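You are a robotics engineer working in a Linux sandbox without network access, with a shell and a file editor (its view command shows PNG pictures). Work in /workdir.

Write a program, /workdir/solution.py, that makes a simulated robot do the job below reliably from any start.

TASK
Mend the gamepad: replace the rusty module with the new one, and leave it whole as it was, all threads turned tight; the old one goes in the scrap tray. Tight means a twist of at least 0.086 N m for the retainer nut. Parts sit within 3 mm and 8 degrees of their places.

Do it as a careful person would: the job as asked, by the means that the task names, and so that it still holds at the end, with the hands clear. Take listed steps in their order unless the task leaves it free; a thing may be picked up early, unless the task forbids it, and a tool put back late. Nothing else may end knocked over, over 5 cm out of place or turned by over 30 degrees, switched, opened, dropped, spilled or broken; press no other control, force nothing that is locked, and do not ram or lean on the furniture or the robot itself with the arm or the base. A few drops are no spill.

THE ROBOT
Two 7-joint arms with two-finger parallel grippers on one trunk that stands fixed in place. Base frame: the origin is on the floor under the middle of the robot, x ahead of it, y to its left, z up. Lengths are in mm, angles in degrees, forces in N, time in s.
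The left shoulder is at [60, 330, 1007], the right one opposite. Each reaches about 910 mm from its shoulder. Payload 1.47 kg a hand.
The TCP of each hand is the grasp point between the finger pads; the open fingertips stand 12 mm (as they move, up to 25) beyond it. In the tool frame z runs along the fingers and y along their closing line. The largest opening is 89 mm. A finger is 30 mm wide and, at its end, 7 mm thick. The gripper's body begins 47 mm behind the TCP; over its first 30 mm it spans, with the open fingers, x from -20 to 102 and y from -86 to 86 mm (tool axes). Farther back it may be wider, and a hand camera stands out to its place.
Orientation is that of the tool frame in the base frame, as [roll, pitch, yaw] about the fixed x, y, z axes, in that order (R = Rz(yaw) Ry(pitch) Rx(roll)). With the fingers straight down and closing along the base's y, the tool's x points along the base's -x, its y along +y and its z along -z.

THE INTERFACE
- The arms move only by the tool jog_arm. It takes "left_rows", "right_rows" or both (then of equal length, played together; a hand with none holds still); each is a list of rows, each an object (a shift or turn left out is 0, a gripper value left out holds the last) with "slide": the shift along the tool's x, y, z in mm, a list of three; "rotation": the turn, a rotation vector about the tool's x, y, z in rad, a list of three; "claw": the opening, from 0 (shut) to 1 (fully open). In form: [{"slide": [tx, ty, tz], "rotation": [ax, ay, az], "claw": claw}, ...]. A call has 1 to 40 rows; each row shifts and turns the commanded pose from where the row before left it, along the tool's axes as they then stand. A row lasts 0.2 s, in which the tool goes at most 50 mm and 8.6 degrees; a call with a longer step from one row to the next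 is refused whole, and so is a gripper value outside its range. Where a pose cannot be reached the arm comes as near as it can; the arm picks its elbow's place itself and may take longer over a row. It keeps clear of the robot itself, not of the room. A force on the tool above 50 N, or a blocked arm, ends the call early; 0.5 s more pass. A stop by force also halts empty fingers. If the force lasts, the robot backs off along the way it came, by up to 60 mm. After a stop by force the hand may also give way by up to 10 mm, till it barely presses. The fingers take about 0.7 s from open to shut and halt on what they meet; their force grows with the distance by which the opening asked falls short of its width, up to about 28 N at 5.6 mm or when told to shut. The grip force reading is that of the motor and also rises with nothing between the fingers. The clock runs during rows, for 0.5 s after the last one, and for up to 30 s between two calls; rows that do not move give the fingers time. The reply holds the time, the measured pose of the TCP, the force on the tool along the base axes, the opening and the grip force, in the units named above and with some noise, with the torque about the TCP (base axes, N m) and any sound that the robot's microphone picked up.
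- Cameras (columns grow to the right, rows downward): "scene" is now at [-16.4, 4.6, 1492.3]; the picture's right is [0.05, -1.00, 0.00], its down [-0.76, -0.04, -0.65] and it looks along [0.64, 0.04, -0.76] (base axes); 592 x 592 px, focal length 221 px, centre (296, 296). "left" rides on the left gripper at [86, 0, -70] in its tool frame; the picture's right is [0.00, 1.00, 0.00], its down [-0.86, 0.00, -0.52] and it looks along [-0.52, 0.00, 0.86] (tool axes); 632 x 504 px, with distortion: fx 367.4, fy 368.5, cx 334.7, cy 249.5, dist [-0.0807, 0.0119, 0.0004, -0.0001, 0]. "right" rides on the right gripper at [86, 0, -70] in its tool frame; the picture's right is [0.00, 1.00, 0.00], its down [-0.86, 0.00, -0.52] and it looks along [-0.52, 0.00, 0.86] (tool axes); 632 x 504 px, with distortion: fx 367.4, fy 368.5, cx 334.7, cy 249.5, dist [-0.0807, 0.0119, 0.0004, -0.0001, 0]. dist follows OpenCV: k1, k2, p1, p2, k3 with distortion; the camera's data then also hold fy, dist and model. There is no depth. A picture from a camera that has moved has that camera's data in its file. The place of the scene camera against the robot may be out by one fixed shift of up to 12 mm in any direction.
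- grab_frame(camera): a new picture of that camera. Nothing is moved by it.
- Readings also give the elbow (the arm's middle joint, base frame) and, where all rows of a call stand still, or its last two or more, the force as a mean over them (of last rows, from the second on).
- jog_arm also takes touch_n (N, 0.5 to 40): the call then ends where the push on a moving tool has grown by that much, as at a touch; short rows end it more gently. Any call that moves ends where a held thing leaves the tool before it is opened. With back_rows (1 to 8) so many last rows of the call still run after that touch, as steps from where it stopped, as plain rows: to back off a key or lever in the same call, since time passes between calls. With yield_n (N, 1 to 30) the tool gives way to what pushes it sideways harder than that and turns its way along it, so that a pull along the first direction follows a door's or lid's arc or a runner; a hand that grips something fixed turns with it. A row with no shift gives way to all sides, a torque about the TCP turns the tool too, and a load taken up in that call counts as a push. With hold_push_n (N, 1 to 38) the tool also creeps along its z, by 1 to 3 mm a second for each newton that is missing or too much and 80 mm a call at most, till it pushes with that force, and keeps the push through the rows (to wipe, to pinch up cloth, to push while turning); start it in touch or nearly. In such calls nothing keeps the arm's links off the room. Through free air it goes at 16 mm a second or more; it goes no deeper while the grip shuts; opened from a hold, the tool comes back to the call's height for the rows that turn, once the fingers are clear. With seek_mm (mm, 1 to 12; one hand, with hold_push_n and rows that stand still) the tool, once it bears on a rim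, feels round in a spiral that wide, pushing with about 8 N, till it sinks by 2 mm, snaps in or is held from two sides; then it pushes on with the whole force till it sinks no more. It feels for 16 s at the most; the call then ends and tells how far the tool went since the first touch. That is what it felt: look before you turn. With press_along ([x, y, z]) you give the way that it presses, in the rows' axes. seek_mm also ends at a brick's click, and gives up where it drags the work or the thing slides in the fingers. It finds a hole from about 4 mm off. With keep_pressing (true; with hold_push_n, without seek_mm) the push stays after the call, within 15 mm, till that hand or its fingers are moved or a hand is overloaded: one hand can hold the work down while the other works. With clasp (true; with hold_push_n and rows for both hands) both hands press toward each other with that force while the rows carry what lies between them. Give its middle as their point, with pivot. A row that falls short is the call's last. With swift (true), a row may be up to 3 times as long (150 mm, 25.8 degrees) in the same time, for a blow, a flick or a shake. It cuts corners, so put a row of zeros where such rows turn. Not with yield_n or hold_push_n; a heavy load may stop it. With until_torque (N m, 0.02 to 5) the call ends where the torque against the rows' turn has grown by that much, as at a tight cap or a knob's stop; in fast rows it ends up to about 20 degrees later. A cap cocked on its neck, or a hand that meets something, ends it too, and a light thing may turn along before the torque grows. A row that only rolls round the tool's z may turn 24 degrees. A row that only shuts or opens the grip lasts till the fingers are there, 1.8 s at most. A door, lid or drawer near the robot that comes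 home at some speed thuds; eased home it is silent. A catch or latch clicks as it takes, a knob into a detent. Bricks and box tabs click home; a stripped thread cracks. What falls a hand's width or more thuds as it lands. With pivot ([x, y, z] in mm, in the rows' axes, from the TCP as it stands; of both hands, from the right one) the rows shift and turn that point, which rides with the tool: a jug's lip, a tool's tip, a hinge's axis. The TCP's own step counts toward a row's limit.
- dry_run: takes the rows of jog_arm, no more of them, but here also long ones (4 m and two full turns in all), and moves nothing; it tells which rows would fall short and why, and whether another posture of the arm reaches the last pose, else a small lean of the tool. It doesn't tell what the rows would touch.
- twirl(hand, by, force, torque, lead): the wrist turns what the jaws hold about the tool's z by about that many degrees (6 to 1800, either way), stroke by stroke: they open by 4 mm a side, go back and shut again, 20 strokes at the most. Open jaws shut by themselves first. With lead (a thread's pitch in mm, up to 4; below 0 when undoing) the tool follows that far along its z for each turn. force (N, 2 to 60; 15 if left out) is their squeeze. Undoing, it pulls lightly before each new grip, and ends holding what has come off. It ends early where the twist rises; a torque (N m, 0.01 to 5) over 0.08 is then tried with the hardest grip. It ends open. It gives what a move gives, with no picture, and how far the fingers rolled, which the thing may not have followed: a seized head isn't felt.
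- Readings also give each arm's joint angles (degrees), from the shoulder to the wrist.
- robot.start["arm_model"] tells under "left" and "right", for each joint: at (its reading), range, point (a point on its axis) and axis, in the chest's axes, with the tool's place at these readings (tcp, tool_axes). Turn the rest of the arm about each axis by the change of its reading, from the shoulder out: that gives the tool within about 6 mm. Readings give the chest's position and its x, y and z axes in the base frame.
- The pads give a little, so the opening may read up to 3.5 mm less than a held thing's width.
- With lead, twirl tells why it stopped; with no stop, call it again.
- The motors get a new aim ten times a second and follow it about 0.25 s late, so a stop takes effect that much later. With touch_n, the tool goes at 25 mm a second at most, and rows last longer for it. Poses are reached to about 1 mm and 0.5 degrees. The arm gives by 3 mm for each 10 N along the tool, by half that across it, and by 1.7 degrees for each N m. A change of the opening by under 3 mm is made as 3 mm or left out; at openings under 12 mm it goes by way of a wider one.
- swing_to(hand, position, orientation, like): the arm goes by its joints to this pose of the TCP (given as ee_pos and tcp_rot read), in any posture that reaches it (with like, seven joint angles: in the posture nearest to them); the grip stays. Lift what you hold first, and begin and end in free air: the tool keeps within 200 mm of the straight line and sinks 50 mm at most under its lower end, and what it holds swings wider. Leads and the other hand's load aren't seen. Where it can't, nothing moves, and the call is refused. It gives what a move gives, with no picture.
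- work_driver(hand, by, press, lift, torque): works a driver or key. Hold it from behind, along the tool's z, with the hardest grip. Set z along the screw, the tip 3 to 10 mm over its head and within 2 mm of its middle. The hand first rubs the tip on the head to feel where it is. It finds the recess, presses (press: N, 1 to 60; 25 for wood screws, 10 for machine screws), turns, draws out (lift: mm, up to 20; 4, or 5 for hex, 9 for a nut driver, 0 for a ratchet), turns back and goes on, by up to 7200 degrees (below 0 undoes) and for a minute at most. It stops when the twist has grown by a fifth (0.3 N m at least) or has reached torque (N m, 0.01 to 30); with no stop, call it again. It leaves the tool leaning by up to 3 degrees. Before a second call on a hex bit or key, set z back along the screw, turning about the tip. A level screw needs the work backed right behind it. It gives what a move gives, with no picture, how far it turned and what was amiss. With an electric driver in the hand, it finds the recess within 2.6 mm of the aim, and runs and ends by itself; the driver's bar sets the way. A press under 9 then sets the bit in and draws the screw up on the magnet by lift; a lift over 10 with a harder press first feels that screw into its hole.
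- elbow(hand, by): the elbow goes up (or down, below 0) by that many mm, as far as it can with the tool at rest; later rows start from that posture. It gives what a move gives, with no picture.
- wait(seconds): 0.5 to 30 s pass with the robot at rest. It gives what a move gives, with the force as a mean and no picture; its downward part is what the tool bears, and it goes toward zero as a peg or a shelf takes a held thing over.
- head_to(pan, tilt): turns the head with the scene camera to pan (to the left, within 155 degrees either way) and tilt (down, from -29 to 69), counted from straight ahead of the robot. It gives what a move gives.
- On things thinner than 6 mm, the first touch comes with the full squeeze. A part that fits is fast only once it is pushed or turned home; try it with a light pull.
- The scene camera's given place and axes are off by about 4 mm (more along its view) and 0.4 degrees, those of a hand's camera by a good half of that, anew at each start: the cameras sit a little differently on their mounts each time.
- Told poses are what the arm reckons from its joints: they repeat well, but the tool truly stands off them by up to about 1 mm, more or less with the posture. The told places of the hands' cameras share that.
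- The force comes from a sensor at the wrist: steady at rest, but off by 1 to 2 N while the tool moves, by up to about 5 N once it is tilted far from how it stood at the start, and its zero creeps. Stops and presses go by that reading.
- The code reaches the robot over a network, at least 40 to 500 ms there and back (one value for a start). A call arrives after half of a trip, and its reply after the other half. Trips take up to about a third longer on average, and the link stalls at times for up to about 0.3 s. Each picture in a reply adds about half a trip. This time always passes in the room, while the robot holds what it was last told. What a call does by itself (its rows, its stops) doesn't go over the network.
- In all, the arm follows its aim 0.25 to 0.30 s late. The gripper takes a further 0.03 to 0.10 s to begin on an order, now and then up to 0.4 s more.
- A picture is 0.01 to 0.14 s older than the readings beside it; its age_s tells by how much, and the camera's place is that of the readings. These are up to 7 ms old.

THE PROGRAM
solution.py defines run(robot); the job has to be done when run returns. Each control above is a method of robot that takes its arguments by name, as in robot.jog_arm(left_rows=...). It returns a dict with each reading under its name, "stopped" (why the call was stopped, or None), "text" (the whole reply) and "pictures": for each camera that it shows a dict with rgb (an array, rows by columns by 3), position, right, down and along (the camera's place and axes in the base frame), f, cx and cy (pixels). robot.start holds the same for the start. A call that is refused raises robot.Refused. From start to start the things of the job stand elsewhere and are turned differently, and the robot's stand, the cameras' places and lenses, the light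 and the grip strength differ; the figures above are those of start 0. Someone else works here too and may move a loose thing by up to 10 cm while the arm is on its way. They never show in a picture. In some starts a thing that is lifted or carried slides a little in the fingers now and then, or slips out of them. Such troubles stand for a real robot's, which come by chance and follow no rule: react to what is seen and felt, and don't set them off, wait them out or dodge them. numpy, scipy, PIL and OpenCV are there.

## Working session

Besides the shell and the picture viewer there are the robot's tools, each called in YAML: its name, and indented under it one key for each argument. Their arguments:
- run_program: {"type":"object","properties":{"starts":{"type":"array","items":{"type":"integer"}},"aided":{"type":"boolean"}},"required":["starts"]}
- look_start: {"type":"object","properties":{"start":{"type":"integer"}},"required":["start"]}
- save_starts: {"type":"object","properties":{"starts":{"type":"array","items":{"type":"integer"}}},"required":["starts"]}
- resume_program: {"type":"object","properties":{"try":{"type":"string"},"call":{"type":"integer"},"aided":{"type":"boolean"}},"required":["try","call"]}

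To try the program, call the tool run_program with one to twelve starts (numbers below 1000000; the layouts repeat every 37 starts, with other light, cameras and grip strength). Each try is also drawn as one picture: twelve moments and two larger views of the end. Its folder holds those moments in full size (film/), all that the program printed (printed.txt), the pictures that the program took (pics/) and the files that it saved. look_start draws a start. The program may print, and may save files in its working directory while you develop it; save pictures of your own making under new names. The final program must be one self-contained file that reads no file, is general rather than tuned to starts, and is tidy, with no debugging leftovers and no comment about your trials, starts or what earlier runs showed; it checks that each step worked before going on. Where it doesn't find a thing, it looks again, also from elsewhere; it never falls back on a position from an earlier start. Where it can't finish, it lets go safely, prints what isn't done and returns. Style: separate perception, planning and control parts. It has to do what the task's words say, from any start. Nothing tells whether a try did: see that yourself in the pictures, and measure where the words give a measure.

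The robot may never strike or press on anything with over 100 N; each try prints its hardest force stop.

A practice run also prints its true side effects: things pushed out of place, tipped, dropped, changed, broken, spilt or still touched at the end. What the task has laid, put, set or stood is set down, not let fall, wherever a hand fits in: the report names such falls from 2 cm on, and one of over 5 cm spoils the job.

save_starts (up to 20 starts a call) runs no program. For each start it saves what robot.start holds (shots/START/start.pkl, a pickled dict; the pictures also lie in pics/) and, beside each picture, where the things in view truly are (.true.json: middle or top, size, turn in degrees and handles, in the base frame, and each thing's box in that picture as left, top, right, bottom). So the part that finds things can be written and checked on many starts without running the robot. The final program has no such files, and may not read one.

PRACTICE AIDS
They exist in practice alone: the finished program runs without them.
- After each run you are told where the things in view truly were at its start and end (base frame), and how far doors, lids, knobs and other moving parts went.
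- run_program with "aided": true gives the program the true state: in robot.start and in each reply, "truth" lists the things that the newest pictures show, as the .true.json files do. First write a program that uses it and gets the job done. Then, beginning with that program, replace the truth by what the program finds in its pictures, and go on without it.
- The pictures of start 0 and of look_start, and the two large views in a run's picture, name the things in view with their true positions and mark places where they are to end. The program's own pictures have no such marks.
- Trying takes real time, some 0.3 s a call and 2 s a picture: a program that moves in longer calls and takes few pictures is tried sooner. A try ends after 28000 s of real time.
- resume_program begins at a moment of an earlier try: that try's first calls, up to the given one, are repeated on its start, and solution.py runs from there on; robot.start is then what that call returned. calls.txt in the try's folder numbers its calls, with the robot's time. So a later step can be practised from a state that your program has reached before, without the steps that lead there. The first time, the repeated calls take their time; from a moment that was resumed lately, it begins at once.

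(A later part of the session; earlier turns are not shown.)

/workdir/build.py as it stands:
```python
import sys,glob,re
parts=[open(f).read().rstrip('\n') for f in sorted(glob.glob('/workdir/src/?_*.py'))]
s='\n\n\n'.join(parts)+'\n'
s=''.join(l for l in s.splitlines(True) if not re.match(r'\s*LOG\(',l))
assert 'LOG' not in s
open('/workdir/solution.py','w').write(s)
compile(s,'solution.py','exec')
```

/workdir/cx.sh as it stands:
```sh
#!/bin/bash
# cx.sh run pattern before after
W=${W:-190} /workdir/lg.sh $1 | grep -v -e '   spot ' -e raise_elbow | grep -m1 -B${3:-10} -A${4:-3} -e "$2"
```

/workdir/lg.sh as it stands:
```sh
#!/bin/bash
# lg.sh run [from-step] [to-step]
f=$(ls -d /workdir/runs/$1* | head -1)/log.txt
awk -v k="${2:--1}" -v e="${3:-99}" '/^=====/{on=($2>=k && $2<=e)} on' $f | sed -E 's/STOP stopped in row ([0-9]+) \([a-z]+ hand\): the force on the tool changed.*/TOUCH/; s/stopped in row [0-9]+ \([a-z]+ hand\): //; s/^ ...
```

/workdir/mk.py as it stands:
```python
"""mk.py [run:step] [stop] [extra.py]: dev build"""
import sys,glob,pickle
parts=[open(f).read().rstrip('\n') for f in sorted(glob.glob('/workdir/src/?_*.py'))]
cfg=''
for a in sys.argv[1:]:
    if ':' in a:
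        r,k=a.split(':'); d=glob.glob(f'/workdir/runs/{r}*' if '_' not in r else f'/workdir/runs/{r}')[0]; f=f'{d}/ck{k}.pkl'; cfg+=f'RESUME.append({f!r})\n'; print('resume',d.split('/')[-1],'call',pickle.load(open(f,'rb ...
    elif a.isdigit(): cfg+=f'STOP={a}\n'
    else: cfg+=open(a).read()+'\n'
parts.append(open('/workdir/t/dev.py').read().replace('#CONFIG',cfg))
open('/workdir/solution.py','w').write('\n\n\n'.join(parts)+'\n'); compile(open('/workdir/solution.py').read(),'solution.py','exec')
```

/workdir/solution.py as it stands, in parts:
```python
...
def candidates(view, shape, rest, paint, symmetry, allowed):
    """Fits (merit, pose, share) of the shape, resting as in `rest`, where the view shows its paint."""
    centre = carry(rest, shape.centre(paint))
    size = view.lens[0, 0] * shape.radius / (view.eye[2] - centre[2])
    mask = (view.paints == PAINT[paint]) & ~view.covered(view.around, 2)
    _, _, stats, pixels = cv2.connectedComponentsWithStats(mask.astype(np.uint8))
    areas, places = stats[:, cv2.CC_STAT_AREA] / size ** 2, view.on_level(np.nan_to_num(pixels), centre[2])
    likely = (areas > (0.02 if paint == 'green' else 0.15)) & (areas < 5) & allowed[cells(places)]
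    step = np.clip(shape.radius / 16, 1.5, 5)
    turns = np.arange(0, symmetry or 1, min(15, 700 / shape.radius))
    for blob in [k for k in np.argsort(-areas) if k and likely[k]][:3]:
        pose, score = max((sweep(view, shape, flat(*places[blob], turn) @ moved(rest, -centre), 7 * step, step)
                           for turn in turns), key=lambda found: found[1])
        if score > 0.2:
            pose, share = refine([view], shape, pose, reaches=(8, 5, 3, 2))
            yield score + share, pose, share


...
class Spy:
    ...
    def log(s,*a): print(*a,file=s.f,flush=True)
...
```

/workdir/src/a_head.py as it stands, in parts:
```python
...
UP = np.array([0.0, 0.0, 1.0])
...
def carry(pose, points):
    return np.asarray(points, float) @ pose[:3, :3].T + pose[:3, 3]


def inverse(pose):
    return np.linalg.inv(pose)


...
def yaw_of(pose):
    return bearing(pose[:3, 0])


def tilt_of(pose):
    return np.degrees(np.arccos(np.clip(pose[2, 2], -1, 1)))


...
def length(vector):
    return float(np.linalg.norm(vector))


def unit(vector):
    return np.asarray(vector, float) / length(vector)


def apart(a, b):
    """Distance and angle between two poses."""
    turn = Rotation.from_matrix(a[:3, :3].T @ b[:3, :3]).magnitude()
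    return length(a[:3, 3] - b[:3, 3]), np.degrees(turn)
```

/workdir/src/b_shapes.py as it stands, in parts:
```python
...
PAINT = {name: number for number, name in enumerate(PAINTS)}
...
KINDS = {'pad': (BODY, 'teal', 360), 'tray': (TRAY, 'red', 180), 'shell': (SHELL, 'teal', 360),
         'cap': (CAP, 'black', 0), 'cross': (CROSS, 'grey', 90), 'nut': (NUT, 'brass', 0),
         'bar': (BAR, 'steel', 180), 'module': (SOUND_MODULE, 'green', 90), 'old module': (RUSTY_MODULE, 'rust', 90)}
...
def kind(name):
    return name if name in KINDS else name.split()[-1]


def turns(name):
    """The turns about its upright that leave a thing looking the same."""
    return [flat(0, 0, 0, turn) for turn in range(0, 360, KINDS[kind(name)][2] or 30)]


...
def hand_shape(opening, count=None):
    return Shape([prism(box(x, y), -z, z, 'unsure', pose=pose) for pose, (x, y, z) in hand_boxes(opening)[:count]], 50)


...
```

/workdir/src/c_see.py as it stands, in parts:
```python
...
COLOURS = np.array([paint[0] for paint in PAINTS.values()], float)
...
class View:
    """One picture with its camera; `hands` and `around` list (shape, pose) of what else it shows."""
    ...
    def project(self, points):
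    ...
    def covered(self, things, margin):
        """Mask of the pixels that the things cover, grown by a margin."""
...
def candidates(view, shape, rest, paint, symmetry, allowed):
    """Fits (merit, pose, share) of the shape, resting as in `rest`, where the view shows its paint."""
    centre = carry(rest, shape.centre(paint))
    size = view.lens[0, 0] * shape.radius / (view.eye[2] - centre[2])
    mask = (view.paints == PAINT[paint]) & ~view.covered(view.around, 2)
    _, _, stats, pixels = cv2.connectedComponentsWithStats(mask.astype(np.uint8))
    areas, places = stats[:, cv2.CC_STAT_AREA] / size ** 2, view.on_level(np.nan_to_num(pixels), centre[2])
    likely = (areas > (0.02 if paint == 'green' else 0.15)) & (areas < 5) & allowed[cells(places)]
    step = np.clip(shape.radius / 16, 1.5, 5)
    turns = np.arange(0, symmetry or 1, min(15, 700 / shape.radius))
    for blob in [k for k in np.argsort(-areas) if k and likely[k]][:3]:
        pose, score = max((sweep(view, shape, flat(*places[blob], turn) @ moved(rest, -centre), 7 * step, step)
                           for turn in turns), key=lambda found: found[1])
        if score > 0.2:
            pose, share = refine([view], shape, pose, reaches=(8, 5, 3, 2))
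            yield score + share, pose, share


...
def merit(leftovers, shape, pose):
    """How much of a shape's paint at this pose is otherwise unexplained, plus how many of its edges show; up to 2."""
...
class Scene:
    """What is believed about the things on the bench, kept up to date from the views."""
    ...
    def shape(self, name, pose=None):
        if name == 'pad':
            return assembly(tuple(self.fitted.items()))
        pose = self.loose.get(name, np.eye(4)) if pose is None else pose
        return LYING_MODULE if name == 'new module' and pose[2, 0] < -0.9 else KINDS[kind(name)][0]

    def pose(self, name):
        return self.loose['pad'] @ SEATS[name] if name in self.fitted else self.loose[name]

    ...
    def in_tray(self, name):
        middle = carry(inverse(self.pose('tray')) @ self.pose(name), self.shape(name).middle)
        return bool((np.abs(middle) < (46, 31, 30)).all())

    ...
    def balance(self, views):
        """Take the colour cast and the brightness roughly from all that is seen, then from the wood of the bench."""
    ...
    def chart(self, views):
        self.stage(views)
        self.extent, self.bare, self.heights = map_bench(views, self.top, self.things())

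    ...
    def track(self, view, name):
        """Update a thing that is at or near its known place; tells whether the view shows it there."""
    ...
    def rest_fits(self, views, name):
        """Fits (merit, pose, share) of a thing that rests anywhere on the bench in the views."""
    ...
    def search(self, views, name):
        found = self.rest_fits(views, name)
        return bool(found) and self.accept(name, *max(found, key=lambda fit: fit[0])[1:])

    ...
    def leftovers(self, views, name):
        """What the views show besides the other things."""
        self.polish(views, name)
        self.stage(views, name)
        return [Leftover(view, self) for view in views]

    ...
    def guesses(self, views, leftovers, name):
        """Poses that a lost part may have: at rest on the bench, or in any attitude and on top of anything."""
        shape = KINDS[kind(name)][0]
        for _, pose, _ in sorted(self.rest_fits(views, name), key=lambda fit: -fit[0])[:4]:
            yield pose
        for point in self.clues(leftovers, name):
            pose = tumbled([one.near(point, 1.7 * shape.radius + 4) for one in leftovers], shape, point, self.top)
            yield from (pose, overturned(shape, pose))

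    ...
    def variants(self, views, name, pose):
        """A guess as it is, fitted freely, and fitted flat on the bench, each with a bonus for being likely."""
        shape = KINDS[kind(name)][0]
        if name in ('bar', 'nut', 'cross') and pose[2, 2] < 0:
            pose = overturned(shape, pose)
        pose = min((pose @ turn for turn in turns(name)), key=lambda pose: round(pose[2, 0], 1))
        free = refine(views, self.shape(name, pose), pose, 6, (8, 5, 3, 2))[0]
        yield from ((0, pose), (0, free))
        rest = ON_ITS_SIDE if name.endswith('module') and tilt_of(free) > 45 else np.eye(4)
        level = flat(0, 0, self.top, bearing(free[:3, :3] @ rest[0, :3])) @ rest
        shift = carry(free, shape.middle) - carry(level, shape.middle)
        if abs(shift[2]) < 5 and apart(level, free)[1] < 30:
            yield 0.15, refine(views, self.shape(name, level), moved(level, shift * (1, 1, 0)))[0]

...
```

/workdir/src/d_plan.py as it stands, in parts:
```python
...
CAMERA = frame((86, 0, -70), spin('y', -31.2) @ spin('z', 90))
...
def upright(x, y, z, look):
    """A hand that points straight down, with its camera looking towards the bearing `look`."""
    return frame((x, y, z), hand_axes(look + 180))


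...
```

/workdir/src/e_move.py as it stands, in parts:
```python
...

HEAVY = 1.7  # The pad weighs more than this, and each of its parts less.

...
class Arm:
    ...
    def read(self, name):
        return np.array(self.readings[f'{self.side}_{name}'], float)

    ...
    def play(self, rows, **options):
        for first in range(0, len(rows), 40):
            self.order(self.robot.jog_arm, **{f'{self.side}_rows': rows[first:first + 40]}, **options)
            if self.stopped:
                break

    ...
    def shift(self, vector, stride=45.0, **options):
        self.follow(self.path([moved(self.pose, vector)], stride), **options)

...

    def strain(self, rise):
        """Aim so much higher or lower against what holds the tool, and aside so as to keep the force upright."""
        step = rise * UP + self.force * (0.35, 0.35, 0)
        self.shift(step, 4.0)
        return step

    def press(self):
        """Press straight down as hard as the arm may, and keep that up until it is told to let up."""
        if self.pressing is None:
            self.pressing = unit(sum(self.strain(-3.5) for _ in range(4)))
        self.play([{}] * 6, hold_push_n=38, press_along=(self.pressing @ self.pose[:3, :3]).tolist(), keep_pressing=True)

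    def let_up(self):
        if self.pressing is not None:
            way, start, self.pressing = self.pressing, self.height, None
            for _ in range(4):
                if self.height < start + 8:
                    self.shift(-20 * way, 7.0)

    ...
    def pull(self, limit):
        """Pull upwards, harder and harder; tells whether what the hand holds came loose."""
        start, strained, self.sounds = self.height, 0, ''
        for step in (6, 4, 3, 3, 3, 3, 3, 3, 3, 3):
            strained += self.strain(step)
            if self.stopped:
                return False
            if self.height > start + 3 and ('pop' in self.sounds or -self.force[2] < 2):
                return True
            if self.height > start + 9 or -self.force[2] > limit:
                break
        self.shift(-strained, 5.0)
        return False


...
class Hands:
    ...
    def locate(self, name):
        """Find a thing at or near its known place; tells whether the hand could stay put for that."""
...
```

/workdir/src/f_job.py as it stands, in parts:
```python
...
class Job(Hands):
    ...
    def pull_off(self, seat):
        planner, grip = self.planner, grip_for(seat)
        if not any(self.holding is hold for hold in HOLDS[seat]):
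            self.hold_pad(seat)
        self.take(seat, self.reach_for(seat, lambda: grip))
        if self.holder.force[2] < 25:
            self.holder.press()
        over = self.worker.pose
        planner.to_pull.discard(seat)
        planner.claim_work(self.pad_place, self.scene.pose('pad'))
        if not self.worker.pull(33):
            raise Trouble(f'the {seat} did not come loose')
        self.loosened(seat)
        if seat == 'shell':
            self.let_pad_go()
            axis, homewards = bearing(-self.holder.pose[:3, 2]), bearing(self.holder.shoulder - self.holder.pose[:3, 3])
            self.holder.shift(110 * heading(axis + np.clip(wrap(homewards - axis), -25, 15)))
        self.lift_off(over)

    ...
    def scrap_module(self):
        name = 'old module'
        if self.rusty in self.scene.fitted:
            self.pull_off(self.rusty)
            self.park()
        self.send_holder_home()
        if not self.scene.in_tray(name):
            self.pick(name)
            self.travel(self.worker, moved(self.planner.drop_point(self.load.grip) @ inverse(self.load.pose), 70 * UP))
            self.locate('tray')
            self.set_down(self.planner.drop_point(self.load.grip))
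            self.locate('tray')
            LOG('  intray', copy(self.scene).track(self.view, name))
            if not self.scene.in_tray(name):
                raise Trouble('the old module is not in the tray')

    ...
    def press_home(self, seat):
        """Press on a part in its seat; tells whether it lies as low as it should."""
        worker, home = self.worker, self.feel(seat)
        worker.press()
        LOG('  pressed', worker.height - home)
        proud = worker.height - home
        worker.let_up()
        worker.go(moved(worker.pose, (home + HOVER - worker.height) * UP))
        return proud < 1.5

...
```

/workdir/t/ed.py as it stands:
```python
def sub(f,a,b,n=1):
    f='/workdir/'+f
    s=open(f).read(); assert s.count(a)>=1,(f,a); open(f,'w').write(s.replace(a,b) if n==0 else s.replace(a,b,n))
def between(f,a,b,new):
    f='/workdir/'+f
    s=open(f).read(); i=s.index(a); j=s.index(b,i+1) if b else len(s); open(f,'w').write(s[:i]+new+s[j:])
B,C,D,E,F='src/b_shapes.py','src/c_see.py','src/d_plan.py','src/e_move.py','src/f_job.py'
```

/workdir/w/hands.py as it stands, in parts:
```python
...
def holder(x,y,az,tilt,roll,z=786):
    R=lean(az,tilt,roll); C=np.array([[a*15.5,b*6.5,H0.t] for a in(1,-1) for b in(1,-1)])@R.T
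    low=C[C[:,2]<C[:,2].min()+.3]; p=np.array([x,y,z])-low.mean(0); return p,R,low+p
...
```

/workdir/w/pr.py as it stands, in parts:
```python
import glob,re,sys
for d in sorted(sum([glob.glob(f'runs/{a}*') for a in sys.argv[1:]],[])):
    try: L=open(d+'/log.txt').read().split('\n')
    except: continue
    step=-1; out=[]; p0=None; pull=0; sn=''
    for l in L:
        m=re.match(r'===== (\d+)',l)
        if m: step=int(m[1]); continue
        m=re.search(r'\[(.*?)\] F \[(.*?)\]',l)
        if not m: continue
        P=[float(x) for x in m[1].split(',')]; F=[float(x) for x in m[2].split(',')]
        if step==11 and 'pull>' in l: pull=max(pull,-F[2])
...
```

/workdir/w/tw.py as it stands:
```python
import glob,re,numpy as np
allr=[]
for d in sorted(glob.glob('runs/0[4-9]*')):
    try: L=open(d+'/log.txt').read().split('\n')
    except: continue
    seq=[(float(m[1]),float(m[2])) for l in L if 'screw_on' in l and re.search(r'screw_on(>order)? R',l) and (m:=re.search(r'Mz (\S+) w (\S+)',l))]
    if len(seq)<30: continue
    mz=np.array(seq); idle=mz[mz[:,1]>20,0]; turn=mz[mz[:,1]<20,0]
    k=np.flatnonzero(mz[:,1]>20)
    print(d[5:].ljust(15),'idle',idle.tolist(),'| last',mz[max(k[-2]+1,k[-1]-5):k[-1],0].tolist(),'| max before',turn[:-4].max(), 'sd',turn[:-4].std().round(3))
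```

```bash
cd /workdir && cat > w/pr2.py <<'EOF'
import glob,re,sys,collections,numpy as np
H=collections.defaultdict(list); Pl=collections.defaultdict(list); S=collections.defaultdict(list); N=collections.defaultdict(list)
for d in sorted(sum([glob.glob(f'runs/{a}*') for a in sys.argv[1:]],[])):
    try: L=open(d+'/log.txt').read().split('\n')
    except: continue
    step=-1; pull=collections.defaultdict(list)
    for l in L:
        m=re.match(r'===== (\d+)',l)
        if m: step=int(m[1]); continue
        m=re.search(r'\[(.*?)\] F \[(.*?)\]',l)
        if not m: continue
        F=np.array([float(x) for x in m[2].split(',')])
        if 'pull>' in l: pull[step].append(-F[2])
        m=re.search(r'press(>order)? ([RL])',l)
        if m: H[step,m[2]].append((np.linalg.norm(F),F[2]))
        if 'snap' in l and step>14: S[step].append(round(F[2]))
    for k,v in pull.items(): Pl[k].append(max(v)); N[k].append(len(v))
for k in sorted(H): a=np.array(H[k]); print(k,len(a),'|F|',np.percentile(a[:,0],[0,50,90,100]).round(),'Fz',np.percentile(a[:,1],[0,50,100]).round())
for k in sorted(Pl): print('pull',k,np.percentile(Pl[k],[0,50,90,100]).round(),'steps',np.percentile(N[k],[0,50,100]))
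for k in sorted(S): print('snap',k,np.percentile(S[k],[0,25,50,75,100]))
EOF
python3 w/pr2.py 05 06; ./cx.sh 063_start105 MISHAP 3 30 | grep -v 'go>order' | cut -c1-150;  grep -n "see new module" runs/063_start105/log.txt | head; grep -c 'spot ' runs/063_start105/log.txt; grep 'spot ' runs/063_start105/log.txt | head -12; grep ===== runs/063_start105/log.txt | head -6
```

```text
(4, 'L') 60 |F| [ 3. 42. 44. 45.] Fz [ 2. 41. 44.]
(5, 'L') 2 |F| [43. 43. 43. 43.] Fz [40. 41. 42.]
(6, 'L') 3 |F| [ 4. 39. 42. 43.] Fz [ 4. 35. 40.]
(7, 'L') 57 |F| [ 2. 43. 44. 46.] Fz [-0. 41. 43.]
(11, 'L') 53 |F| [ 3. 44. 45. 48.] Fz [ 2. 43. 46.]
(12, 'R') 101 |F| [37. 43. 45. 45.] Fz [37. 42. 44.]
(15, 'R') 49 |F| [41. 43. 44. 45.] Fz [41. 42. 44.]
(16, 'R') 49 |F| [40. 43. 44. 45.] Fz [40. 41. 43.]
(17, 'R') 48 |F| [41. 43. 44. 45.] Fz [40. 41. 43.]
(18, 'R') 48 |F| [41. 43. 44. 45.] Fz [40. 41. 43.]
(19, 'R') 1 |F| [44. 44. 44. 44.] Fz [42. 42. 42.]
pull 4 [ 8. 12. 17. 20.] steps [2. 3. 5.]
pull 5 [ 8. 14. 18. 19.] steps [2. 3. 4.]
pull 6 [-1.  0.  8.  9.] steps [1. 1. 2.]
pull 7 [ 6. 13. 15. 17.] steps [2. 3. 4.]
pull 11 [-1.  0.  1.  1.] steps [1. 1. 1.]
snap 15 [41. 41. 42. 42. 44.]
snap 16 [-2.  1. 10. 12. 18.]
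snap 17 [ 0.  30.5 41.  42.  43. ]
snap 18 [16. 41. 41. 42. 43.]
snap 19 [42. 42. 42. 42. 42.]
MISHAP Trouble('the new module is nowhere in sight') 
156 shift>order R [690.9 -282.1 964.7] F [-0.7 -0.2 0.0] Mz 0.01 w 88.7  
    see pad [ 628.  -147.8  738.9] -104.4 share 0.9 [-0.4  0.2  0. ]
    FOUND new module [ 635.6 -267.7  758.9] tilt 0
    FOUND new module [ 635.6 -267.7  758.9] tilt 0
===== 4 take off the left cap call 196
198 swing>order L [490.3 669.0 1165.9] F [0.1 1.6 -1.5] Mz 0.09 w 0.0  q [-1 5 -12 109 -82 86 23] el 1295
17:    see new module [ 826.8 -354.4  750. ] 20.6 share 0.98 
79:    see new module [ 822.  -360.4  748.9] 21.1 share 0.62 [-0.3  0.2  0. ]
120:    see new module [ 488.7 -127.9  748.9] 81.3 share 0.65 [-0.  -0.3  0. ]
505:    see new module [ 635.7 -267.6  738.9] 31.5 share 0.91 [0.1 0.1 0. ]
514:    see new module [ 643.4 -121.5  803.4] -102.9 share 0.65 [-0.2 -0.1  0. ]
88
      spot new module [ 841. -353.  749.] 90 0 0.8
      spot new module [ 841. -353.  748.] 91 0 0.92
      spot new module [ 841. -353.  749.] 90 0.15 0.87
      spot new module [ 841. -353.  749.] 90 0 0.84
      spot new module [ 841. -353.  748.] 91 0 0.92
      spot new module [ 841. -353.  749.] 90 0.15 0.87
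      spot new module [ 841. -354.  749.] 90 0 0.84
      spot new module [ 841. -353.  748.] 91 0 0.92
      spot new module [ 841. -353.  749.] 90 0.15 0.87
      spot new module [ 841. -353.  749.] 90 0 0.8
      spot new module [ 841. -353.  748.] 91 0 0.92
      spot new module [ 841. -353.  749.] 90 0.15 0.87
===== 0 find the things call 0
===== 1 gauge the bench call 13
===== 2 put the pad to hand call 27
===== 3 stand the new module up call 37
===== 4 take off the left cap call 196
===== 5 take off the right cap call 222
```

```bash
cd /workdir && ./lg.sh 063_start105 3 3 | grep -v -e 'go>order' -e raise_elbow | awk '/spot new/{k=$0; sub(/.*module /,"",k); n++; if($NF>best){best=$NF; bl=k}; next} {if(n){print "   spots",n,"best",bl; n=0; best=0}; print}' | cut -c1-130
```

```text
===== 3 stand the new module up call 37
   spots 17 best [ 841. -353.  748.] 91 0 0.92
    FOUND new module [ 840.9 -353.3  748.9] tilt 90
    GRIP new module lean 35 w 20 rest 90 cost 149
    see new module [ 822.  -360.4  748.9] 21.1 share 0.62 [-0.3  0.2  0. ]
52 lower>order R [835.1 -354.9 771.0] F [-0.2 -0.1 0.0] Mz 0.01 w 30.3  
53 settle>order R [835.9 -355.2 769.0] F [-0.3 0.0 0.0] Mz 0.0 w 30.3  
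54 grip>order R [835.9 -355.2 769.1] F [-0.4 0.1 0.0] Mz -0.01 w 20.1  
55 lift_off>order R [835.8 -355.3 818.9] F [-0.4 0.1 -0.4] Mz -0.02 w 20.1  
57 lower>order R [491.1 -112.9 769.1] F [-0.3 0.4 -0.1] Mz -0.02 w 20.1 TOUCH
58 grip>order R [491.1 -112.9 769.1] F [-0.3 0.6 -0.1] Mz -0.03 w 30.3  
   spots 17 best [ 492. -108.  749.] 90 0.15 1.1
    FOUND new module [ 491.8 -107.8  748.9] tilt 90
    GRIP new module lean 35 w 20 rest 0 cost -10
    see new module [ 488.7 -127.9  748.9] 81.3 share 0.65 [-0.  -0.3  0. ]
73 lower>order R [492.6 -101.2 769.2] F [-0.3 -0.1 0.2] Mz 0.04 w 29.6  
74 grip>order R [492.5 -101.2 769.4] F [-0.3 0.0 0.3] Mz 0.03 w 20.1  
75 lift_off>order R [492.2 -101.6 819.6] F [-0.2 -0.1 0.0] Mz 0.02 w 20.1  
78 lower>order R [619.0 -278.2 766.2] F [-0.4 -0.3 0.4] Mz 0.0 w 20.1 TOUCH
79 grip>order R [619.0 -278.3 766.1] F [-0.4 0.0 0.1] Mz -0.01 w 29.9  
   spots 43 best [ 628. -258.  742.] 108 0 0.48
MISHAP Trouble('the new module is nowhere in sight') 
156 shift>order R [690.9 -282.1 964.7] F [-0.7 -0.2 0.0] Mz 0.01 w 88.7  
    see pad [ 628.  -147.8  738.9] -104.4 share 0.9 [-0.4  0.2  0. ]
   spots 8 best [ 636. -268.  759.] 0 0 1.5
    FOUND new module [ 635.6 -267.7  758.9] tilt 0
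   spots 3 best [ 636. -268.  759.] 0 0 1.5
    FOUND new module [ 635.6 -267.7  758.9] tilt 0
```

```bash
cd /workdir && ls runs/063_start105/spot*; sed -n '/^79 /,/MISHAP/p' runs/063_start105/log.txt | grep -v PIC | sed -E 's/ [a-z_>]+ R t [0-9.]+//; s/ F .*//' | awk '/spot/{n++; if(n>5) next} !/spot/{n=0} {print}' | head -24; sed -n '/MISHAP/,/FOUND/p' runs/063_start105/log.txt | grep -v PIC | sed -E 's/ [a-z_>]+ R t [0-9.]+//; s/ F .*//' | head -20
```

```text
runs/063_start105/spot111.pkl
runs/063_start105/spot121.pkl
runs/063_start105/spot132.pkl
runs/063_start105/spot143.pkl
runs/063_start105/spot154.pkl
runs/063_start105/spot168.pkl
runs/063_start105/spot186.pkl
runs/063_start105/spot196.pkl
runs/063_start105/spot49.pkl
runs/063_start105/spot69.pkl
runs/063_start105/spot91.pkl
79 [619.0, -278.3, 766.1]
80 [618.9, -278.1, 815.5]
81 [635.5, -266.7, 877.9]
82 [635.9, -266.7, 877.8]
84 [637.5, -268.5, 967.5]
86 [635.6, -267.3, 876.6]
88 [636.4, -268.0, 876.2]
90 [636.2, -266.6, 967.2]
      spot new module [ 638. -280.  751.] 85 0 0.17
      spot new module [ 640. -277.  744.] 90 0 0.4
      spot new module [ 642. -278.  749.] 90 0.15 0.29
      spot new module [ 638. -280.  751.] 95 0 -0.75
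      spot new module [ 638. -277.  768.] 109 0 -0.64
92 [413.1, -199.9, 1096.1]
93 [413.4, -200.0, 1096.1]
95 [483.3, 59.9, 1094.7]
97 [682.1, -11.0, 1096.7]
99 [683.0, -279.2, 1095.2]
101 [635.6, -268.8, 877.0]
103 [636.2, -267.2, 966.3]
105 [636.0, -268.3, 876.7]
107 [635.7, -268.4, 876.3]
109 [636.4, -268.2, 967.1]
110 [636.4, -268.4, 966.7]
MISHAP Trouble('the new module is nowhere in sight') 
156 [690.9, -282.1, 964.7]
157 [628.5, -147.2, 876.7]
    see pad [ 628.  -147.8  738.9] -104.4 share 0.9 [-0.4  0.2  0. ]
159 [636.1, -268.4, 877.3]
161 [637.0, -267.7, 967.7]
163 [635.6, -266.9, 875.6]
165 [636.7, -267.7, 877.9]
167 [636.8, -267.1, 966.3]
      spot new module [ 639. -278.  752.] 83 0 0.17
      spot new module [ 640. -278.  746.] 78 0 0.45
      spot new module [ 642. -278.  749.] 90 0.15 0.3
      spot new module [ 639. -278.  752.] 97 0 -0.74
      spot new module [ 637. -278.  765.] 106 0 -0.65
169 [412.1, -200.4, 1095.2]
171 [482.9, 60.2, 1096.2]
173 [682.8, -10.1, 1095.9]
175 [683.1, -280.9, 1096.8]
177 [634.9, -266.9, 876.3]
179 [636.4, -268.2, 967.1]
```

```bash
cd /workdir && cat > w/sp5.py <<'EOF'
import sys,pickle,glob,numpy as np,cv2
src='\n\n'.join(open(f).read() for f in sorted(glob.glob('/workdir/src/?_*.py')))
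LOG=lambda *a:None
exec(src)
def load(f):
    d=pickle.load(open(f,'rb')); sc=Scene(); sc.__dict__.update(d['scene']); views=[]
    for v in d['views']:
        w=View.__new__(View); w.rgb=v['rgb'].astype(np.float32); w.told,w.pose,w.lens,w.warp=v['told'],v['pose'],v['lens'],v['warp']
        w.hands=[(hand_shape(89,8),v['hands'][0]),(hand_shape(0),v['hands'][1])]; w.around=list(w.hands); views.append(w)
    return sc,views,d
if __name__=='__main__':
    sc,views,d=load(sys.argv[1]); name=d['name']; p=sc.pose(name); m=carry(p,sc.shape(name).middle); rows=[[],[]]
    print(m,yaw_of(p),sc.gain)
    for v in views:
        x,y=v.project(m).round().astype(int)
        for r,img in zip(rows,(v.rgb,COLOURS[v.paints])):
            r.append(cv2.resize(cv2.getRectSubPix(img.clip(0,255).astype(np.uint8),(120,120),(float(x),float(y))),None,fx=2,fy=2))
    cv2.imwrite('/workdir/v/sp5.png',np.vstack([np.hstack(r) for r in rows])[...,::-1])
    print([(round(a,2),b[:3,3].round(),round(tilt_of(b)),round(c,2)) for a,b,c in sc.rest_fits(views,name)])
    lo=sc.leftovers(views,name)
    for b,q in sc.variants(views,name,p): print(b,q[:3,3].round(),round(tilt_of(q)),merit(lo,sc.shape(name,q),q))
EOF
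python3 w/sp5.py runs/063_start105/spot91.pkl
```

```text
[ 636.48786604 -267.5910909   759.434991  ] 31.15735768272064 [1.0606061  1.         0.92753625]
[]
0 [ 636. -268.  739.] 0 0.82951106310133
0 [ 636. -268.  739.] 0 1.4583273429114434
0.15 [ 636. -268.  739.] 0 1.450087167070218
```

View /workdir/v/sp5.png

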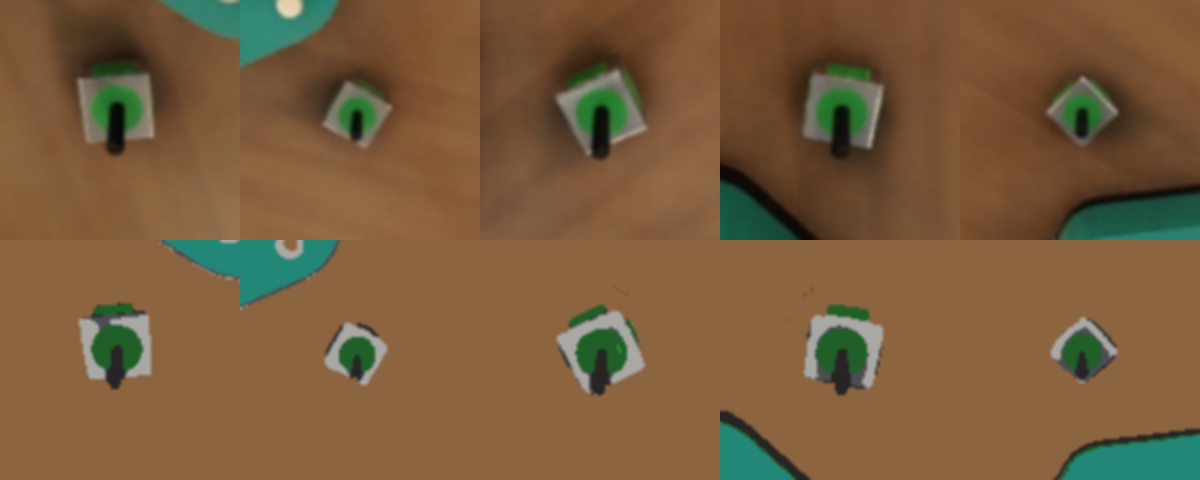

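```bash
cd /workdir && PYTHONPATH=t python3 - <<'EOF'
from ed import *
sub(C,"""    mask = (view.paints == PAINT[paint]) & ~view.covered(view.around, 2)
""","""    shaded = 'board' if paint == 'green' else paint
    mask = np.isin(view.paints, (PAINT[paint], PAINT[shaded])) & ~view.covered(view.around, 2)
""")
sub(C,'''        """Poses that a lost part may have: at rest on the bench, or in any attitude and on top of anything."""
        shape = KINDS[kind(name)][0]
''','''        """Poses that a lost part may have: its last one, at rest on the bench, or in any attitude and on top of anything."""
        shape = KINDS[kind(name)][0]
        yield self.loose[name]
''')
# keep the former turn of a symmetric part
sub(C,'''        pose = min((pose @ turn for turn in turns(name)), key=lambda pose: round(pose[2, 0], 1))
''','''        pose = min((pose @ turn for turn in turns(name)),
                   key=lambda pose: (round(pose[2, 0], 1), apart(pose, self.loose[name])[1]))
''')
between(E,"    def strain(self, rise):","    def let_up",'''    def strain(self, step):
        """Aim so much farther against what holds the tool, and aside so as to keep the force upright."""
        step = step + self.force * (0.35, 0.35, 0)
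        self.shift(step, 4.0)
        return step

    def press(self, force):
        """Press straight down without straying aside, and keep that up until told to let up."""
        if self.pressing is None:
            start = self.read('ee_pos')
            self.pressing = unit(sum(self.strain((start - self.read('ee_pos')) * (1, 1, 0) - 3.5 * UP) for _ in range(5)))
        self.play([{}] * 6, hold_push_n=force, press_along=(self.pressing @ self.pose[:3, :3]).tolist(), keep_pressing=True)

''')
sub(E,"strained += self.strain(step)","strained += self.strain(step * UP)")
sub(E,"self.holder.press()","self.holder.press(HOLD_FORCE)")
sub(F,"self.holder.press()","self.holder.press(HOLD_FORCE)")
sub(F,"worker.press()","worker.press(PUSH_FORCE)")
sub(F,"self.worker.pull(33)","self.worker.pull(PULL_FORCE)")
sub(E,"HEAVY = 1.7  #","HOLD_FORCE, PULL_FORCE, PUSH_FORCE = 35, 33, 38\nHEAVY = 1.7  #")
sub(F,'''            self.locate('tray')
            LOG('  intray', copy(self.scene).track(self.view, name))
            if not self.scene.in_tray(name):
''','''            self.locate('tray')
            if not (self.scene.track(self.view, name) and self.scene.in_tray(name)):
''')
EOF
cat > w/s6.py <<'EOF'
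import sys,glob,json,numpy as np,re
from PIL import Image
from multiprocessing import Pool
LOG=lambda *a:None
exec('\n\n'.join(open(f).read() for f in sorted(glob.glob('/workdir/src/?_*.py'))))
def one(d):
    views=[]
    for f in sorted(glob.glob(d+'/pics/*right.png')):
        j=json.load(open(f[:-4]+'.json')); 
        if j['position'][2]<1185: continue
        j['rgb']=np.array(Image.open(f).convert('RGB')); v=View(j); v.hands=[(hand_shape(89,8),v.told@inverse(CAMERA))]; v.around=list(v.hands); views.append(v)
        if len(views)==4: break
    sc=Scene(); sc.balance(views); sc.chart(views)
    ok=[sc.search(views,n) for n in ('pad','tray','new module')]
    m=re.search(r'see new module \[(.*?)\]',open(d+'/log.txt').read()); old=np.array(m[1].split(),float)
    return d.split('/')[-1],all(ok),round(length(sc.pose('new module')[:3,3]-old),1) if ok[2] else None
with Pool(4) as p: print(*[f'{a[9:]}:{c}' if b else f'{a} FAIL' for a,b,c in p.map(one,sorted(glob.glob('/workdir/runs/057*')+glob.glob('/workdir/runs/06[23]*')))])
EOF
nproc; time python3 w/s6.py; python3 w/sp5.py runs/063_start105/spot91.pkl | cut -c1-300
```

```text
2
[ 636.48786604 -267.5910909   759.434991  ] 31.15735768272064 [1.0606061  1.         0.92753625]
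[(np.float64(1.35), array([ 635., -267.,  739.]), 0, 0.92), (np.float64(1.31), array([ 635., -267.,  739.]), 0, 0.92), (np.float64(1.39), array([ 635., -267.,  739.]), 0, 0.92), (np.float64(1.52), array([ 636., -268.,  739.]), 0, 0.97), (np.float64(1.47), array([ 636., -268.,  739.]), 0, 0.97), (np.
0 [ 636. -268.  739.] 0 0.82951106310133
0 [ 636. -268.  739.] 0 1.4583273429114434
0.15 [ 636. -268.  739.] 0 1.450087167070218multiprocessing.pool.RemoteTraceback: 
"""
Traceback (most recent call last):
  File "/workdir/w/s6.py", line 15, in one
    m=re.search(r'see new module \[(.*?)\]',open(d+'/log.txt').read()); old=np.array(m[1].split(),float)
                                                                                     ~^^^
TypeError: 'NoneType' object is not subscriptable
"""

The above exception was the direct cause of the following exception:

Traceback (most recent call last):
  File "/workdir/w/s6.py", line 17, in <module>
    with Pool(4) as p: print(*[f'{a[9:]}:{c}' if b else f'{a} FAIL' for a,b,c in p.map(one,sorted(glob.glob('/workdir/runs/057*')+glob.glob('/workdir/runs/06[23]*')))])
                                                                                 ~~~~~^^^^^^^^^^^^^^^^^^^^^^^^^^^^^^^^^^^^^^^^^^^^^^^^^^^^^^^^^^^^^^^^^^^^^^^^^^^^^^^^
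TypeError: 'NoneType' object is not subscriptable

real	3m2.720s
user	5m56.608s
sys	0m3.725s
```

```bash
cd /workdir && sed -i 's/old=np.array(m\[1\].split(),float)/old=np.array(m[1].split(),float) if m else 0/; s/Pool(4)/Pool(2)/' w/s6.py && time python3 w/s6.py
```

```text
20:0.0 46:0.0 47:0.0 49:0.0 50:0.0 51:0.0 52:2.2 54:0.0 55:0.1 56:1002.2 0:0.0 1022:0.0 1024:0.1 1031:0.0 1032:2.7 1039:0.0 1044:0.0 1072:0.0 28:0.0 29:0.1 30:0.0 56:0.0 100:5.0 101:0.0 102:0.0 103:0.0 104:0.1 105:0.1 106:1.5 107:0.0 108:0.0 109:2.5 110:0.1 111:0.0
real	2m30.937s
user	4m54.623s
sys	0m2.914s
```

```bash
cd /workdir && cat t/x8.py && echo "NDROPS=1; SEED=5" > t/x9.py && python3 mk.py t/x9.py && grep -n "HOLD_FORCE\|PUSH_FORCE\|shaded" solution.py | head
```

```text
NDROPS=2
POOL+=[(2,'pad'),(3,'new module'),(5,'right cap'),(6,'cross'),(7,'shell'),(8,'nut'),(9,'bar'),(13,'bar')]
552:    shaded = 'board' if paint == 'green' else paint
553:    mask = np.isin(view.paints, (PAINT[paint], PAINT[shaded])) & ~view.covered(view.around, 2)
1337:HOLD_FORCE, PULL_FORCE, PUSH_FORCE = 35, 33, 38
1745:        self.holder.press(HOLD_FORCE)
1862:            self.holder.press(HOLD_FORCE)
1999:        worker.press(PUSH_FORCE)
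```

run_program:
  starts: [110,111,1031,102,105,106]
  aided: true

```text
start 110: the program ran to its end; ended at 1180 s after 637 calls; force stops 0; side effects: none; picture: runs/064_start110/film.png
truly, at the start (base frame, mm): gamepad body middle [649.0, -238.0, 766.0], turned -53.0 degrees; module middle [822.0, -354.0, 750.0], turned 84.0 degrees; top shell middle [649.0, -238.0, 770.0], turned -53.0 degrees; direction cross middle [639.0, -177.0, 791.0], turned -53.0 degrees; thumb cap middle [638.0, -209.0, 795.0], turned -53.0 degrees; thumb cap middle [674.0, -257.0, 795.0], turned -53.0 degrees; scrap tray top [578.0, -48.0, 744.0], turned -63.0 degrees; scrap tray middle [578.0, -48.0, 751.0], turned -63.0 degrees; leaflet middle [727.0, 56.0, 873.0], turned -45.0 degrees
truly, at the end (base frame, mm): gamepad body middle [649.0, -238.0, 766.0], turned -54.0 degrees; module middle [639.0, -209.0, 774.0], turned 126.0 degrees; top shell middle [650.0, -238.0, 770.0], turned -53.0 degrees; direction cross middle [639.0, -177.0, 791.0], turned -54.0 degrees; thumb cap middle [639.0, -209.0, 795.0], turned 137.0 degrees; thumb cap middle [675.0, -257.0, 795.0], turned -53.0 degrees; rusty module middle [577.0, -49.0, 764.0], turned 27.0 degrees; scrap tray top [578.0, -48.0, 744.0], turned -63.0 degrees
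Mishap: the load slipped out of the fingers.
done to step 20

start 111: the program ran to its end; ended at 1148 s after 618 calls; force stops 0; side effects: none; picture: runs/064_start111/film.png
truly, at the start (base frame, mm): gamepad body middle [634.0, -49.0, 766.0], turned -58.0 degrees; module middle [783.0, -92.0, 750.0], turned -171.0 degrees; top shell middle [634.0, -49.0, 770.0], turned -58.0 degrees; direction cross middle [629.0, 13.0, 791.0], turned -58.0 degrees; thumb cap middle [626.0, -19.0, 795.0], turned -58.0 degrees; thumb cap middle [658.0, -70.0, 795.0], turned -58.0 degrees; scrap tray top [503.0, 95.0, 744.0], turned -124.0 degrees; scrap tray middle [503.0, 95.0, 751.0], turned -124.0 degrees; leaflet middle [727.0, 197.0, 873.0], turned -45.0 degrees
truly, at the end (base frame, mm): gamepad body middle [635.0, -49.0, 766.0], turned -58.0 degrees; module middle [627.0, -18.0, 774.0], turned 122.0 degrees; top shell middle [635.0, -49.0, 770.0], turned -58.0 degrees; direction cross middle [630.0, 13.0, 791.0], turned -58.0 degrees; thumb cap middle [627.0, -19.0, 795.0], turned -85.0 degrees; thumb cap middle [658.0, -70.0, 795.0], turned -58.0 degrees; rusty module middle [504.0, 94.0, 764.0], turned 146.0 degrees; scrap tray top [504.0, 95.0, 744.0], turned -124.0 degrees; leaflet middle [727.0, 197.0, 873.0], turned -45.0 degrees
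Mishap: the fingers missed the cross.
Mishap: the load slipped out of the fingers.
done to step 20

start 1031: the program ran to its end; ended at 1124 s after 613 calls; force stops 0; side effects: none; picture: runs/064_start1031/film.png
truly, at the start (base frame, mm): gamepad body middle [633.0, 14.0, 766.0], turned -78.0 degrees; module middle [805.0, -86.0, 750.0], turned 60.0 degrees; top shell middle [633.0, 14.0, 770.0], turned -78.0 degrees; direction cross middle [648.0, 74.0, 791.0], turned -78.0 degrees; thumb cap middle [635.0, 45.0, 795.0], turned -78.0 degrees; thumb cap middle [648.0, -13.0, 795.0], turned -78.0 degrees; scrap tray top [524.0, 164.0, 744.0], turned -35.0 degrees; scrap tray middle [524.0, 164.0, 751.0], turned -35.0 degrees; leaflet middle [763.0, 233.0, 873.0], turned -45.0 degrees
truly, at the end (base frame, mm): gamepad body middle [633.0, 15.0, 766.0], turned -78.0 degrees; module middle [636.0, 46.0, 774.0], turned 102.0 degrees; top shell middle [633.0, 15.0, 770.0], turned -78.0 degrees; direction cross middle [649.0, 74.0, 791.0], turned -79.0 degrees; thumb cap middle [635.0, 46.0, 795.0], turned -75.0 degrees; thumb cap middle [648.0, -13.0, 795.0], turned -112.0 degrees; rusty module middle [523.0, 165.0, 764.0], turned 145.0 degrees; scrap tray top [524.0, 165.0, 744.0], turned -35.0 degrees; leaflet middle [763.0, 233.0, 873.0], turned -45.0 degrees
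Mishap: the load slipped out of the fingers.
done to step 20

start 102: the program ran to its end; ended at 1043 s after 553 calls; force stops 0; side effects: none; picture: runs/064_start102/film.png
truly, at the start (base frame, mm): gamepad body middle [563.0, -122.0, 766.0], turned -37.0 degrees; module middle [543.0, 59.0, 750.0], turned -61.0 degrees; top shell middle [563.0, -122.0, 770.0], turned -37.0 degrees; direction cross middle [536.0, -67.0, 791.0], turned -37.0 degrees; thumb cap middle [545.0, -97.0, 795.0], turned -37.0 degrees; thumb cap middle [593.0, -133.0, 795.0], turned -37.0 degrees; scrap tray top [473.0, 132.0, 744.0], turned -40.0 degrees; scrap tray middle [473.0, 132.0, 751.0], turned -40.0 degrees; leaflet middle [727.0, 197.0, 873.0], turned -45.0 degrees
truly, at the end (base frame, mm): gamepad body middle [563.0, -122.0, 766.0], turned -37.0 degrees; module middle [544.0, -97.0, 774.0], turned 142.0 degrees; top shell middle [563.0, -122.0, 770.0], turned -37.0 degrees; direction cross middle [536.0, -67.0, 791.0], turned -38.0 degrees; thumb cap middle [544.0, -97.0, 795.0], turned -38.0 degrees; thumb cap middle [592.0, -133.0, 795.0], turned -37.0 degrees; rusty module middle [472.0, 131.0, 764.0], turned 50.0 degrees; scrap tray top [473.0, 132.0, 744.0], turned -40.0 degrees; leaflet middle [727.0, 197.0, 873.0], turned -45.0 degrees
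Mishap: the load slipped out of the fingers.
done to step 20

start 105: the program ran to its end; ended at 1176 s after 583 calls; force stops 0; side effects: none; picture: runs/064_start105/film.png
truly, at the start (base frame, mm): gamepad body middle [648.0, -168.0, 766.0], turned 8.0 degrees; module middle [841.0, -353.0, 750.0], turned 21.0 degrees; top shell middle [648.0, -168.0, 770.0], turned 8.0 degrees; direction cross middle [590.0, -148.0, 791.0], turned 8.0 degrees; thumb cap middle [617.0, -164.0, 795.0], turned 8.0 degrees; thumb cap middle [676.0, -156.0, 795.0], turned 8.0 degrees; scrap tray top [510.0, -4.0, 744.0], turned -74.0 degrees; scrap tray middle [510.0, -4.0, 751.0], turned -74.0 degrees; leaflet middle [763.0, 91.0, 873.0], turned -45.0 degrees
truly, at the end (base frame, mm): gamepad body middle [648.0, -168.0, 766.0], turned 8.0 degrees; module middle [617.0, -163.0, 774.0], turned -172.0 degrees; top shell middle [648.0, -168.0, 770.0], turned 8.0 degrees; direction cross middle [590.0, -148.0, 791.0], turned 7.0 degrees; thumb cap middle [617.0, -163.0, 795.0], turned -31.0 degrees; thumb cap middle [676.0, -155.0, 795.0], turned -55.0 degrees; rusty module middle [510.0, -3.0, 764.0], turned 106.0 degrees; scrap tray top [510.0, -3.0, 744.0], turned -74.0 degrees
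Mishap: the load slipped out of the fingers.
done to step 20

start 106: the program ran to its end; ended at 1129 s after 615 calls; force stops 0; side effects: none; picture: runs/064_start106/film.png
truly, at the start (base frame, mm): gamepad body middle [633.0, 14.0, 766.0], turned -78.0 degrees; module middle [805.0, -86.0, 750.0], turned 60.0 degrees; top shell middle [633.0, 14.0, 770.0], turned -78.0 degrees; direction cross middle [648.0, 74.0, 791.0], turned -78.0 degrees; thumb cap middle [635.0, 45.0, 795.0], turned -78.0 degrees; thumb cap middle [648.0, -13.0, 795.0], turned -78.0 degrees; scrap tray top [524.0, 164.0, 744.0], turned -35.0 degrees; scrap tray middle [524.0, 164.0, 751.0], turned -35.0 degrees
truly, at the end (base frame, mm): gamepad body middle [632.0, 15.0, 766.0], turned -78.0 degrees; module middle [635.0, 46.0, 774.0], turned 102.0 degrees; top shell middle [632.0, 15.0, 770.0], turned -78.0 degrees; direction cross middle [648.0, 75.0, 791.0], turned -80.0 degrees; thumb cap middle [635.0, 46.0, 795.0], turned -82.0 degrees; thumb cap middle [648.0, -13.0, 795.0], turned -79.0 degrees; rusty module middle [524.0, 165.0, 764.0], turned 55.0 degrees; scrap tray top [524.0, 165.0, 744.0], turned -35.0 degrees; leaflet middle [763.0, 233.0, 873.0], turned -45.0 degrees
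Mishap: the load slipped out of the fingers.
done to step 20
```

```bash
cd /workdir && python3 w/pr.py 064; python3 w/pr2.py 064 | head -9; sed -i "s/runs\/0\[4-9\]\*/runs\/06[3-9]*/" w/tw.py; python3 w/tw.py | sed -E 's/idle.*\| last/last/; s/\| max.*//' ; grep -il crack runs/06[34]*/log.txt; grep -h "GRIP\|INJECT" runs/064*/log.txt | cut -c1-80 | grep -v "new module lean"
```

```text
064_start102   pull 0 d(-0,-0) F(-12,-7,41) snap@8 | d(-0,-0) F(-8,-3,43) 
064_start1031  pull 0 d(-1,0) F(-14,-5,42) snap@11 | d(-0,-0) F(-8,-4,42) 
064_start105   pull 0 d(-0,-0) F(-8,-5,41) snap@9 | d(-0,0) F(-8,-2,42) 
064_start106   pull 0 d(-0,-0) F(-7,-4,41) snap@11 | d(-0,-0) F(-6,-3,43) 
064_start110   pull 1 d(-1,-0) F(-13,-2,43) snap@12 | d(-0,-0) F(-8,-1,42) 
064_start111   pull 0 d(0,-0) F(-12,-8,41) snap@16 | d(-0,-0) F(-9,-4,42) 
(4, 'L') 7 |F| [ 4. 39. 41. 41.] Fz [ 2. 38. 39.]
(7, 'L') 7 |F| [ 2. 38. 40. 40.] Fz [ 1. 38. 39.]
(11, 'L') 6 |F| [39. 41. 43. 44.] Fz [38. 41. 42.]
(12, 'R') 12 |F| [42. 43. 44. 44.] Fz [41. 42. 43.]
(15, 'R') 6 |F| [41. 42. 43. 43.] Fz [41. 41. 42.]
(16, 'R') 6 |F| [41. 42. 42. 43.] Fz [40. 41. 41.]
(17, 'R') 6 |F| [41. 42. 44. 44.] Fz [40. 42. 43.]
(18, 'R') 6 |F| [41. 42. 43. 43.] Fz [41. 41. 42.]
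pull 4 [ 8. 15. 17. 17.] steps [2.  3.5 4. ]
063_start100    last [0.06, 0.08, 0.08, 0.1, 0.16] 
063_start101    last [0.01, 0.07, 0.11, 0.14, 0.18] 
063_start102    last [0.01, 0.07, 0.08, 0.11, 0.16] 
063_start103    last [0.02, 0.13, 0.15] 
063_start104    last [-0.03, 0.03, 0.06, 0.12, 0.2] 
063_start105    last [0.04, 0.05, 0.09, 0.13, 0.18] 
063_start106    last [0.07, 0.1, 0.11, 0.13, 0.19] 
063_start107    last [0.02, 0.08, 0.14, 0.18] 
063_start108    last [-0.01, 0.07, 0.11, 0.14, 0.19] 
063_start109    last [0.04, 0.06, 0.08, 0.08, 0.15] 
063_start110    last [0.0, 0.14, 0.18] 
063_start111    last [0.06, 0.06, 0.08, 0.12, 0.19] 
064_start102    last [0.02, 0.15] 
064_start1031   last [0.0, 0.04, 0.05, 0.11, 0.14] 
064_start105    last [0.01, 0.03, 0.17] 
064_start106    last [0.02, 0.13, 0.07, 0.03, 0.22] 
064_start110    last [-0.01, 0.14, 0.21] 
064_start111    last [0.08, 0.08, 0.13, 0.15, 0.22] 
   INJECT (19, 'pad') 3 of 5
   INJECT (11, 'old module') 9 of 11
    GRIP old module lean 20 w 20 rest 90 cost 152
    GRIP old module lean 35 w 20 rest 0 cost -10
   INJECT (11, 'old module') 1 of 3
    GRIP old module lean 20 w 20 rest 0 cost -9
   INJECT (14, 'nut') 20 of 22
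    GRIP nut lean 0 w 17 rest 0 cost -15
   INJECT (18, 'left cap') 2 of 4
    GRIP left cap lean 35 w 22 rest 90 cost 133
    GRIP left cap lean 23 w 22 rest 25 cost 57
   INJECT (18, 'left cap') 6 of 7
    GRIP left cap lean 22 w 22 rest 25 cost 55
```

```bash
cd /workdir && PYTHONPATH=t python3 - <<'EOF'
from ed import *
sub(C,"where the view shows its paint.\"\"\"","where the view shows its paint, lit or shaded.\"\"\"")
EOF
python3 build.py && cp -r src src_bak_065 && cp solution.py w/final_065.py && wc -l solution.py && awk 'length>130' solution.py | wc -l && grep -n "open(\|pickle\|truth\|traceback" solution.py; grep -n "#" solution.py | grep -v "=====" | cut -c1-150; md5sum solution.py
```

```text
2139 solution.py
0
88:# Shapes: each thing is a set of convex solids, with its origin in the middle of its foot
91:# Colour, and how far it swings with the light and towards white with glare.
188:# The gamepad's own axes: x to its right, y to its back, z up from the bench.
239:# For each thing: its shape, the paint that gives it away, and the turn after which it looks the same.
247:# How far above its seat a part has to be before it can go in, and how proud it may stand once it has found the way.
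352:# Perception
791:        # The turn of a round thing does not show, nor does that of the rusty module, which is as brown as the bench.
892:# Planning
899:# A way to take a thing: the hand's pose in the thing's axes, its opening before, the width it then reads,
900:# how the thing can be set down with it, what speaks against it, and by how much the width may be off.
927:# Ways for the left hand to bear on the pad, clear of the right hand that pulls a part.
1333:# Control
1337:HEAVY = 1.7  # The pad weighs more than this, and each of its parts less.
1673:        # A load that touches early has either slid in the fingers or met something; a look tells which.
1764:# The job
1767:STROKE, PITCH = 270.0, 0.8  # How far the wrist turns the nut in one grip, and the pitch of its thread.
1768:TIGHT = 0.15  # N m: the 0.086 that is asked for, and a margin for friction and for the sensor's noise.
1769:MISHAPS = (Trouble, ArithmeticError, LookupError, ValueError, cv2.error)  # A fit may also break down on a poor picture.
b9de0cad0ea8543616513a846057fbda  solution.py
```

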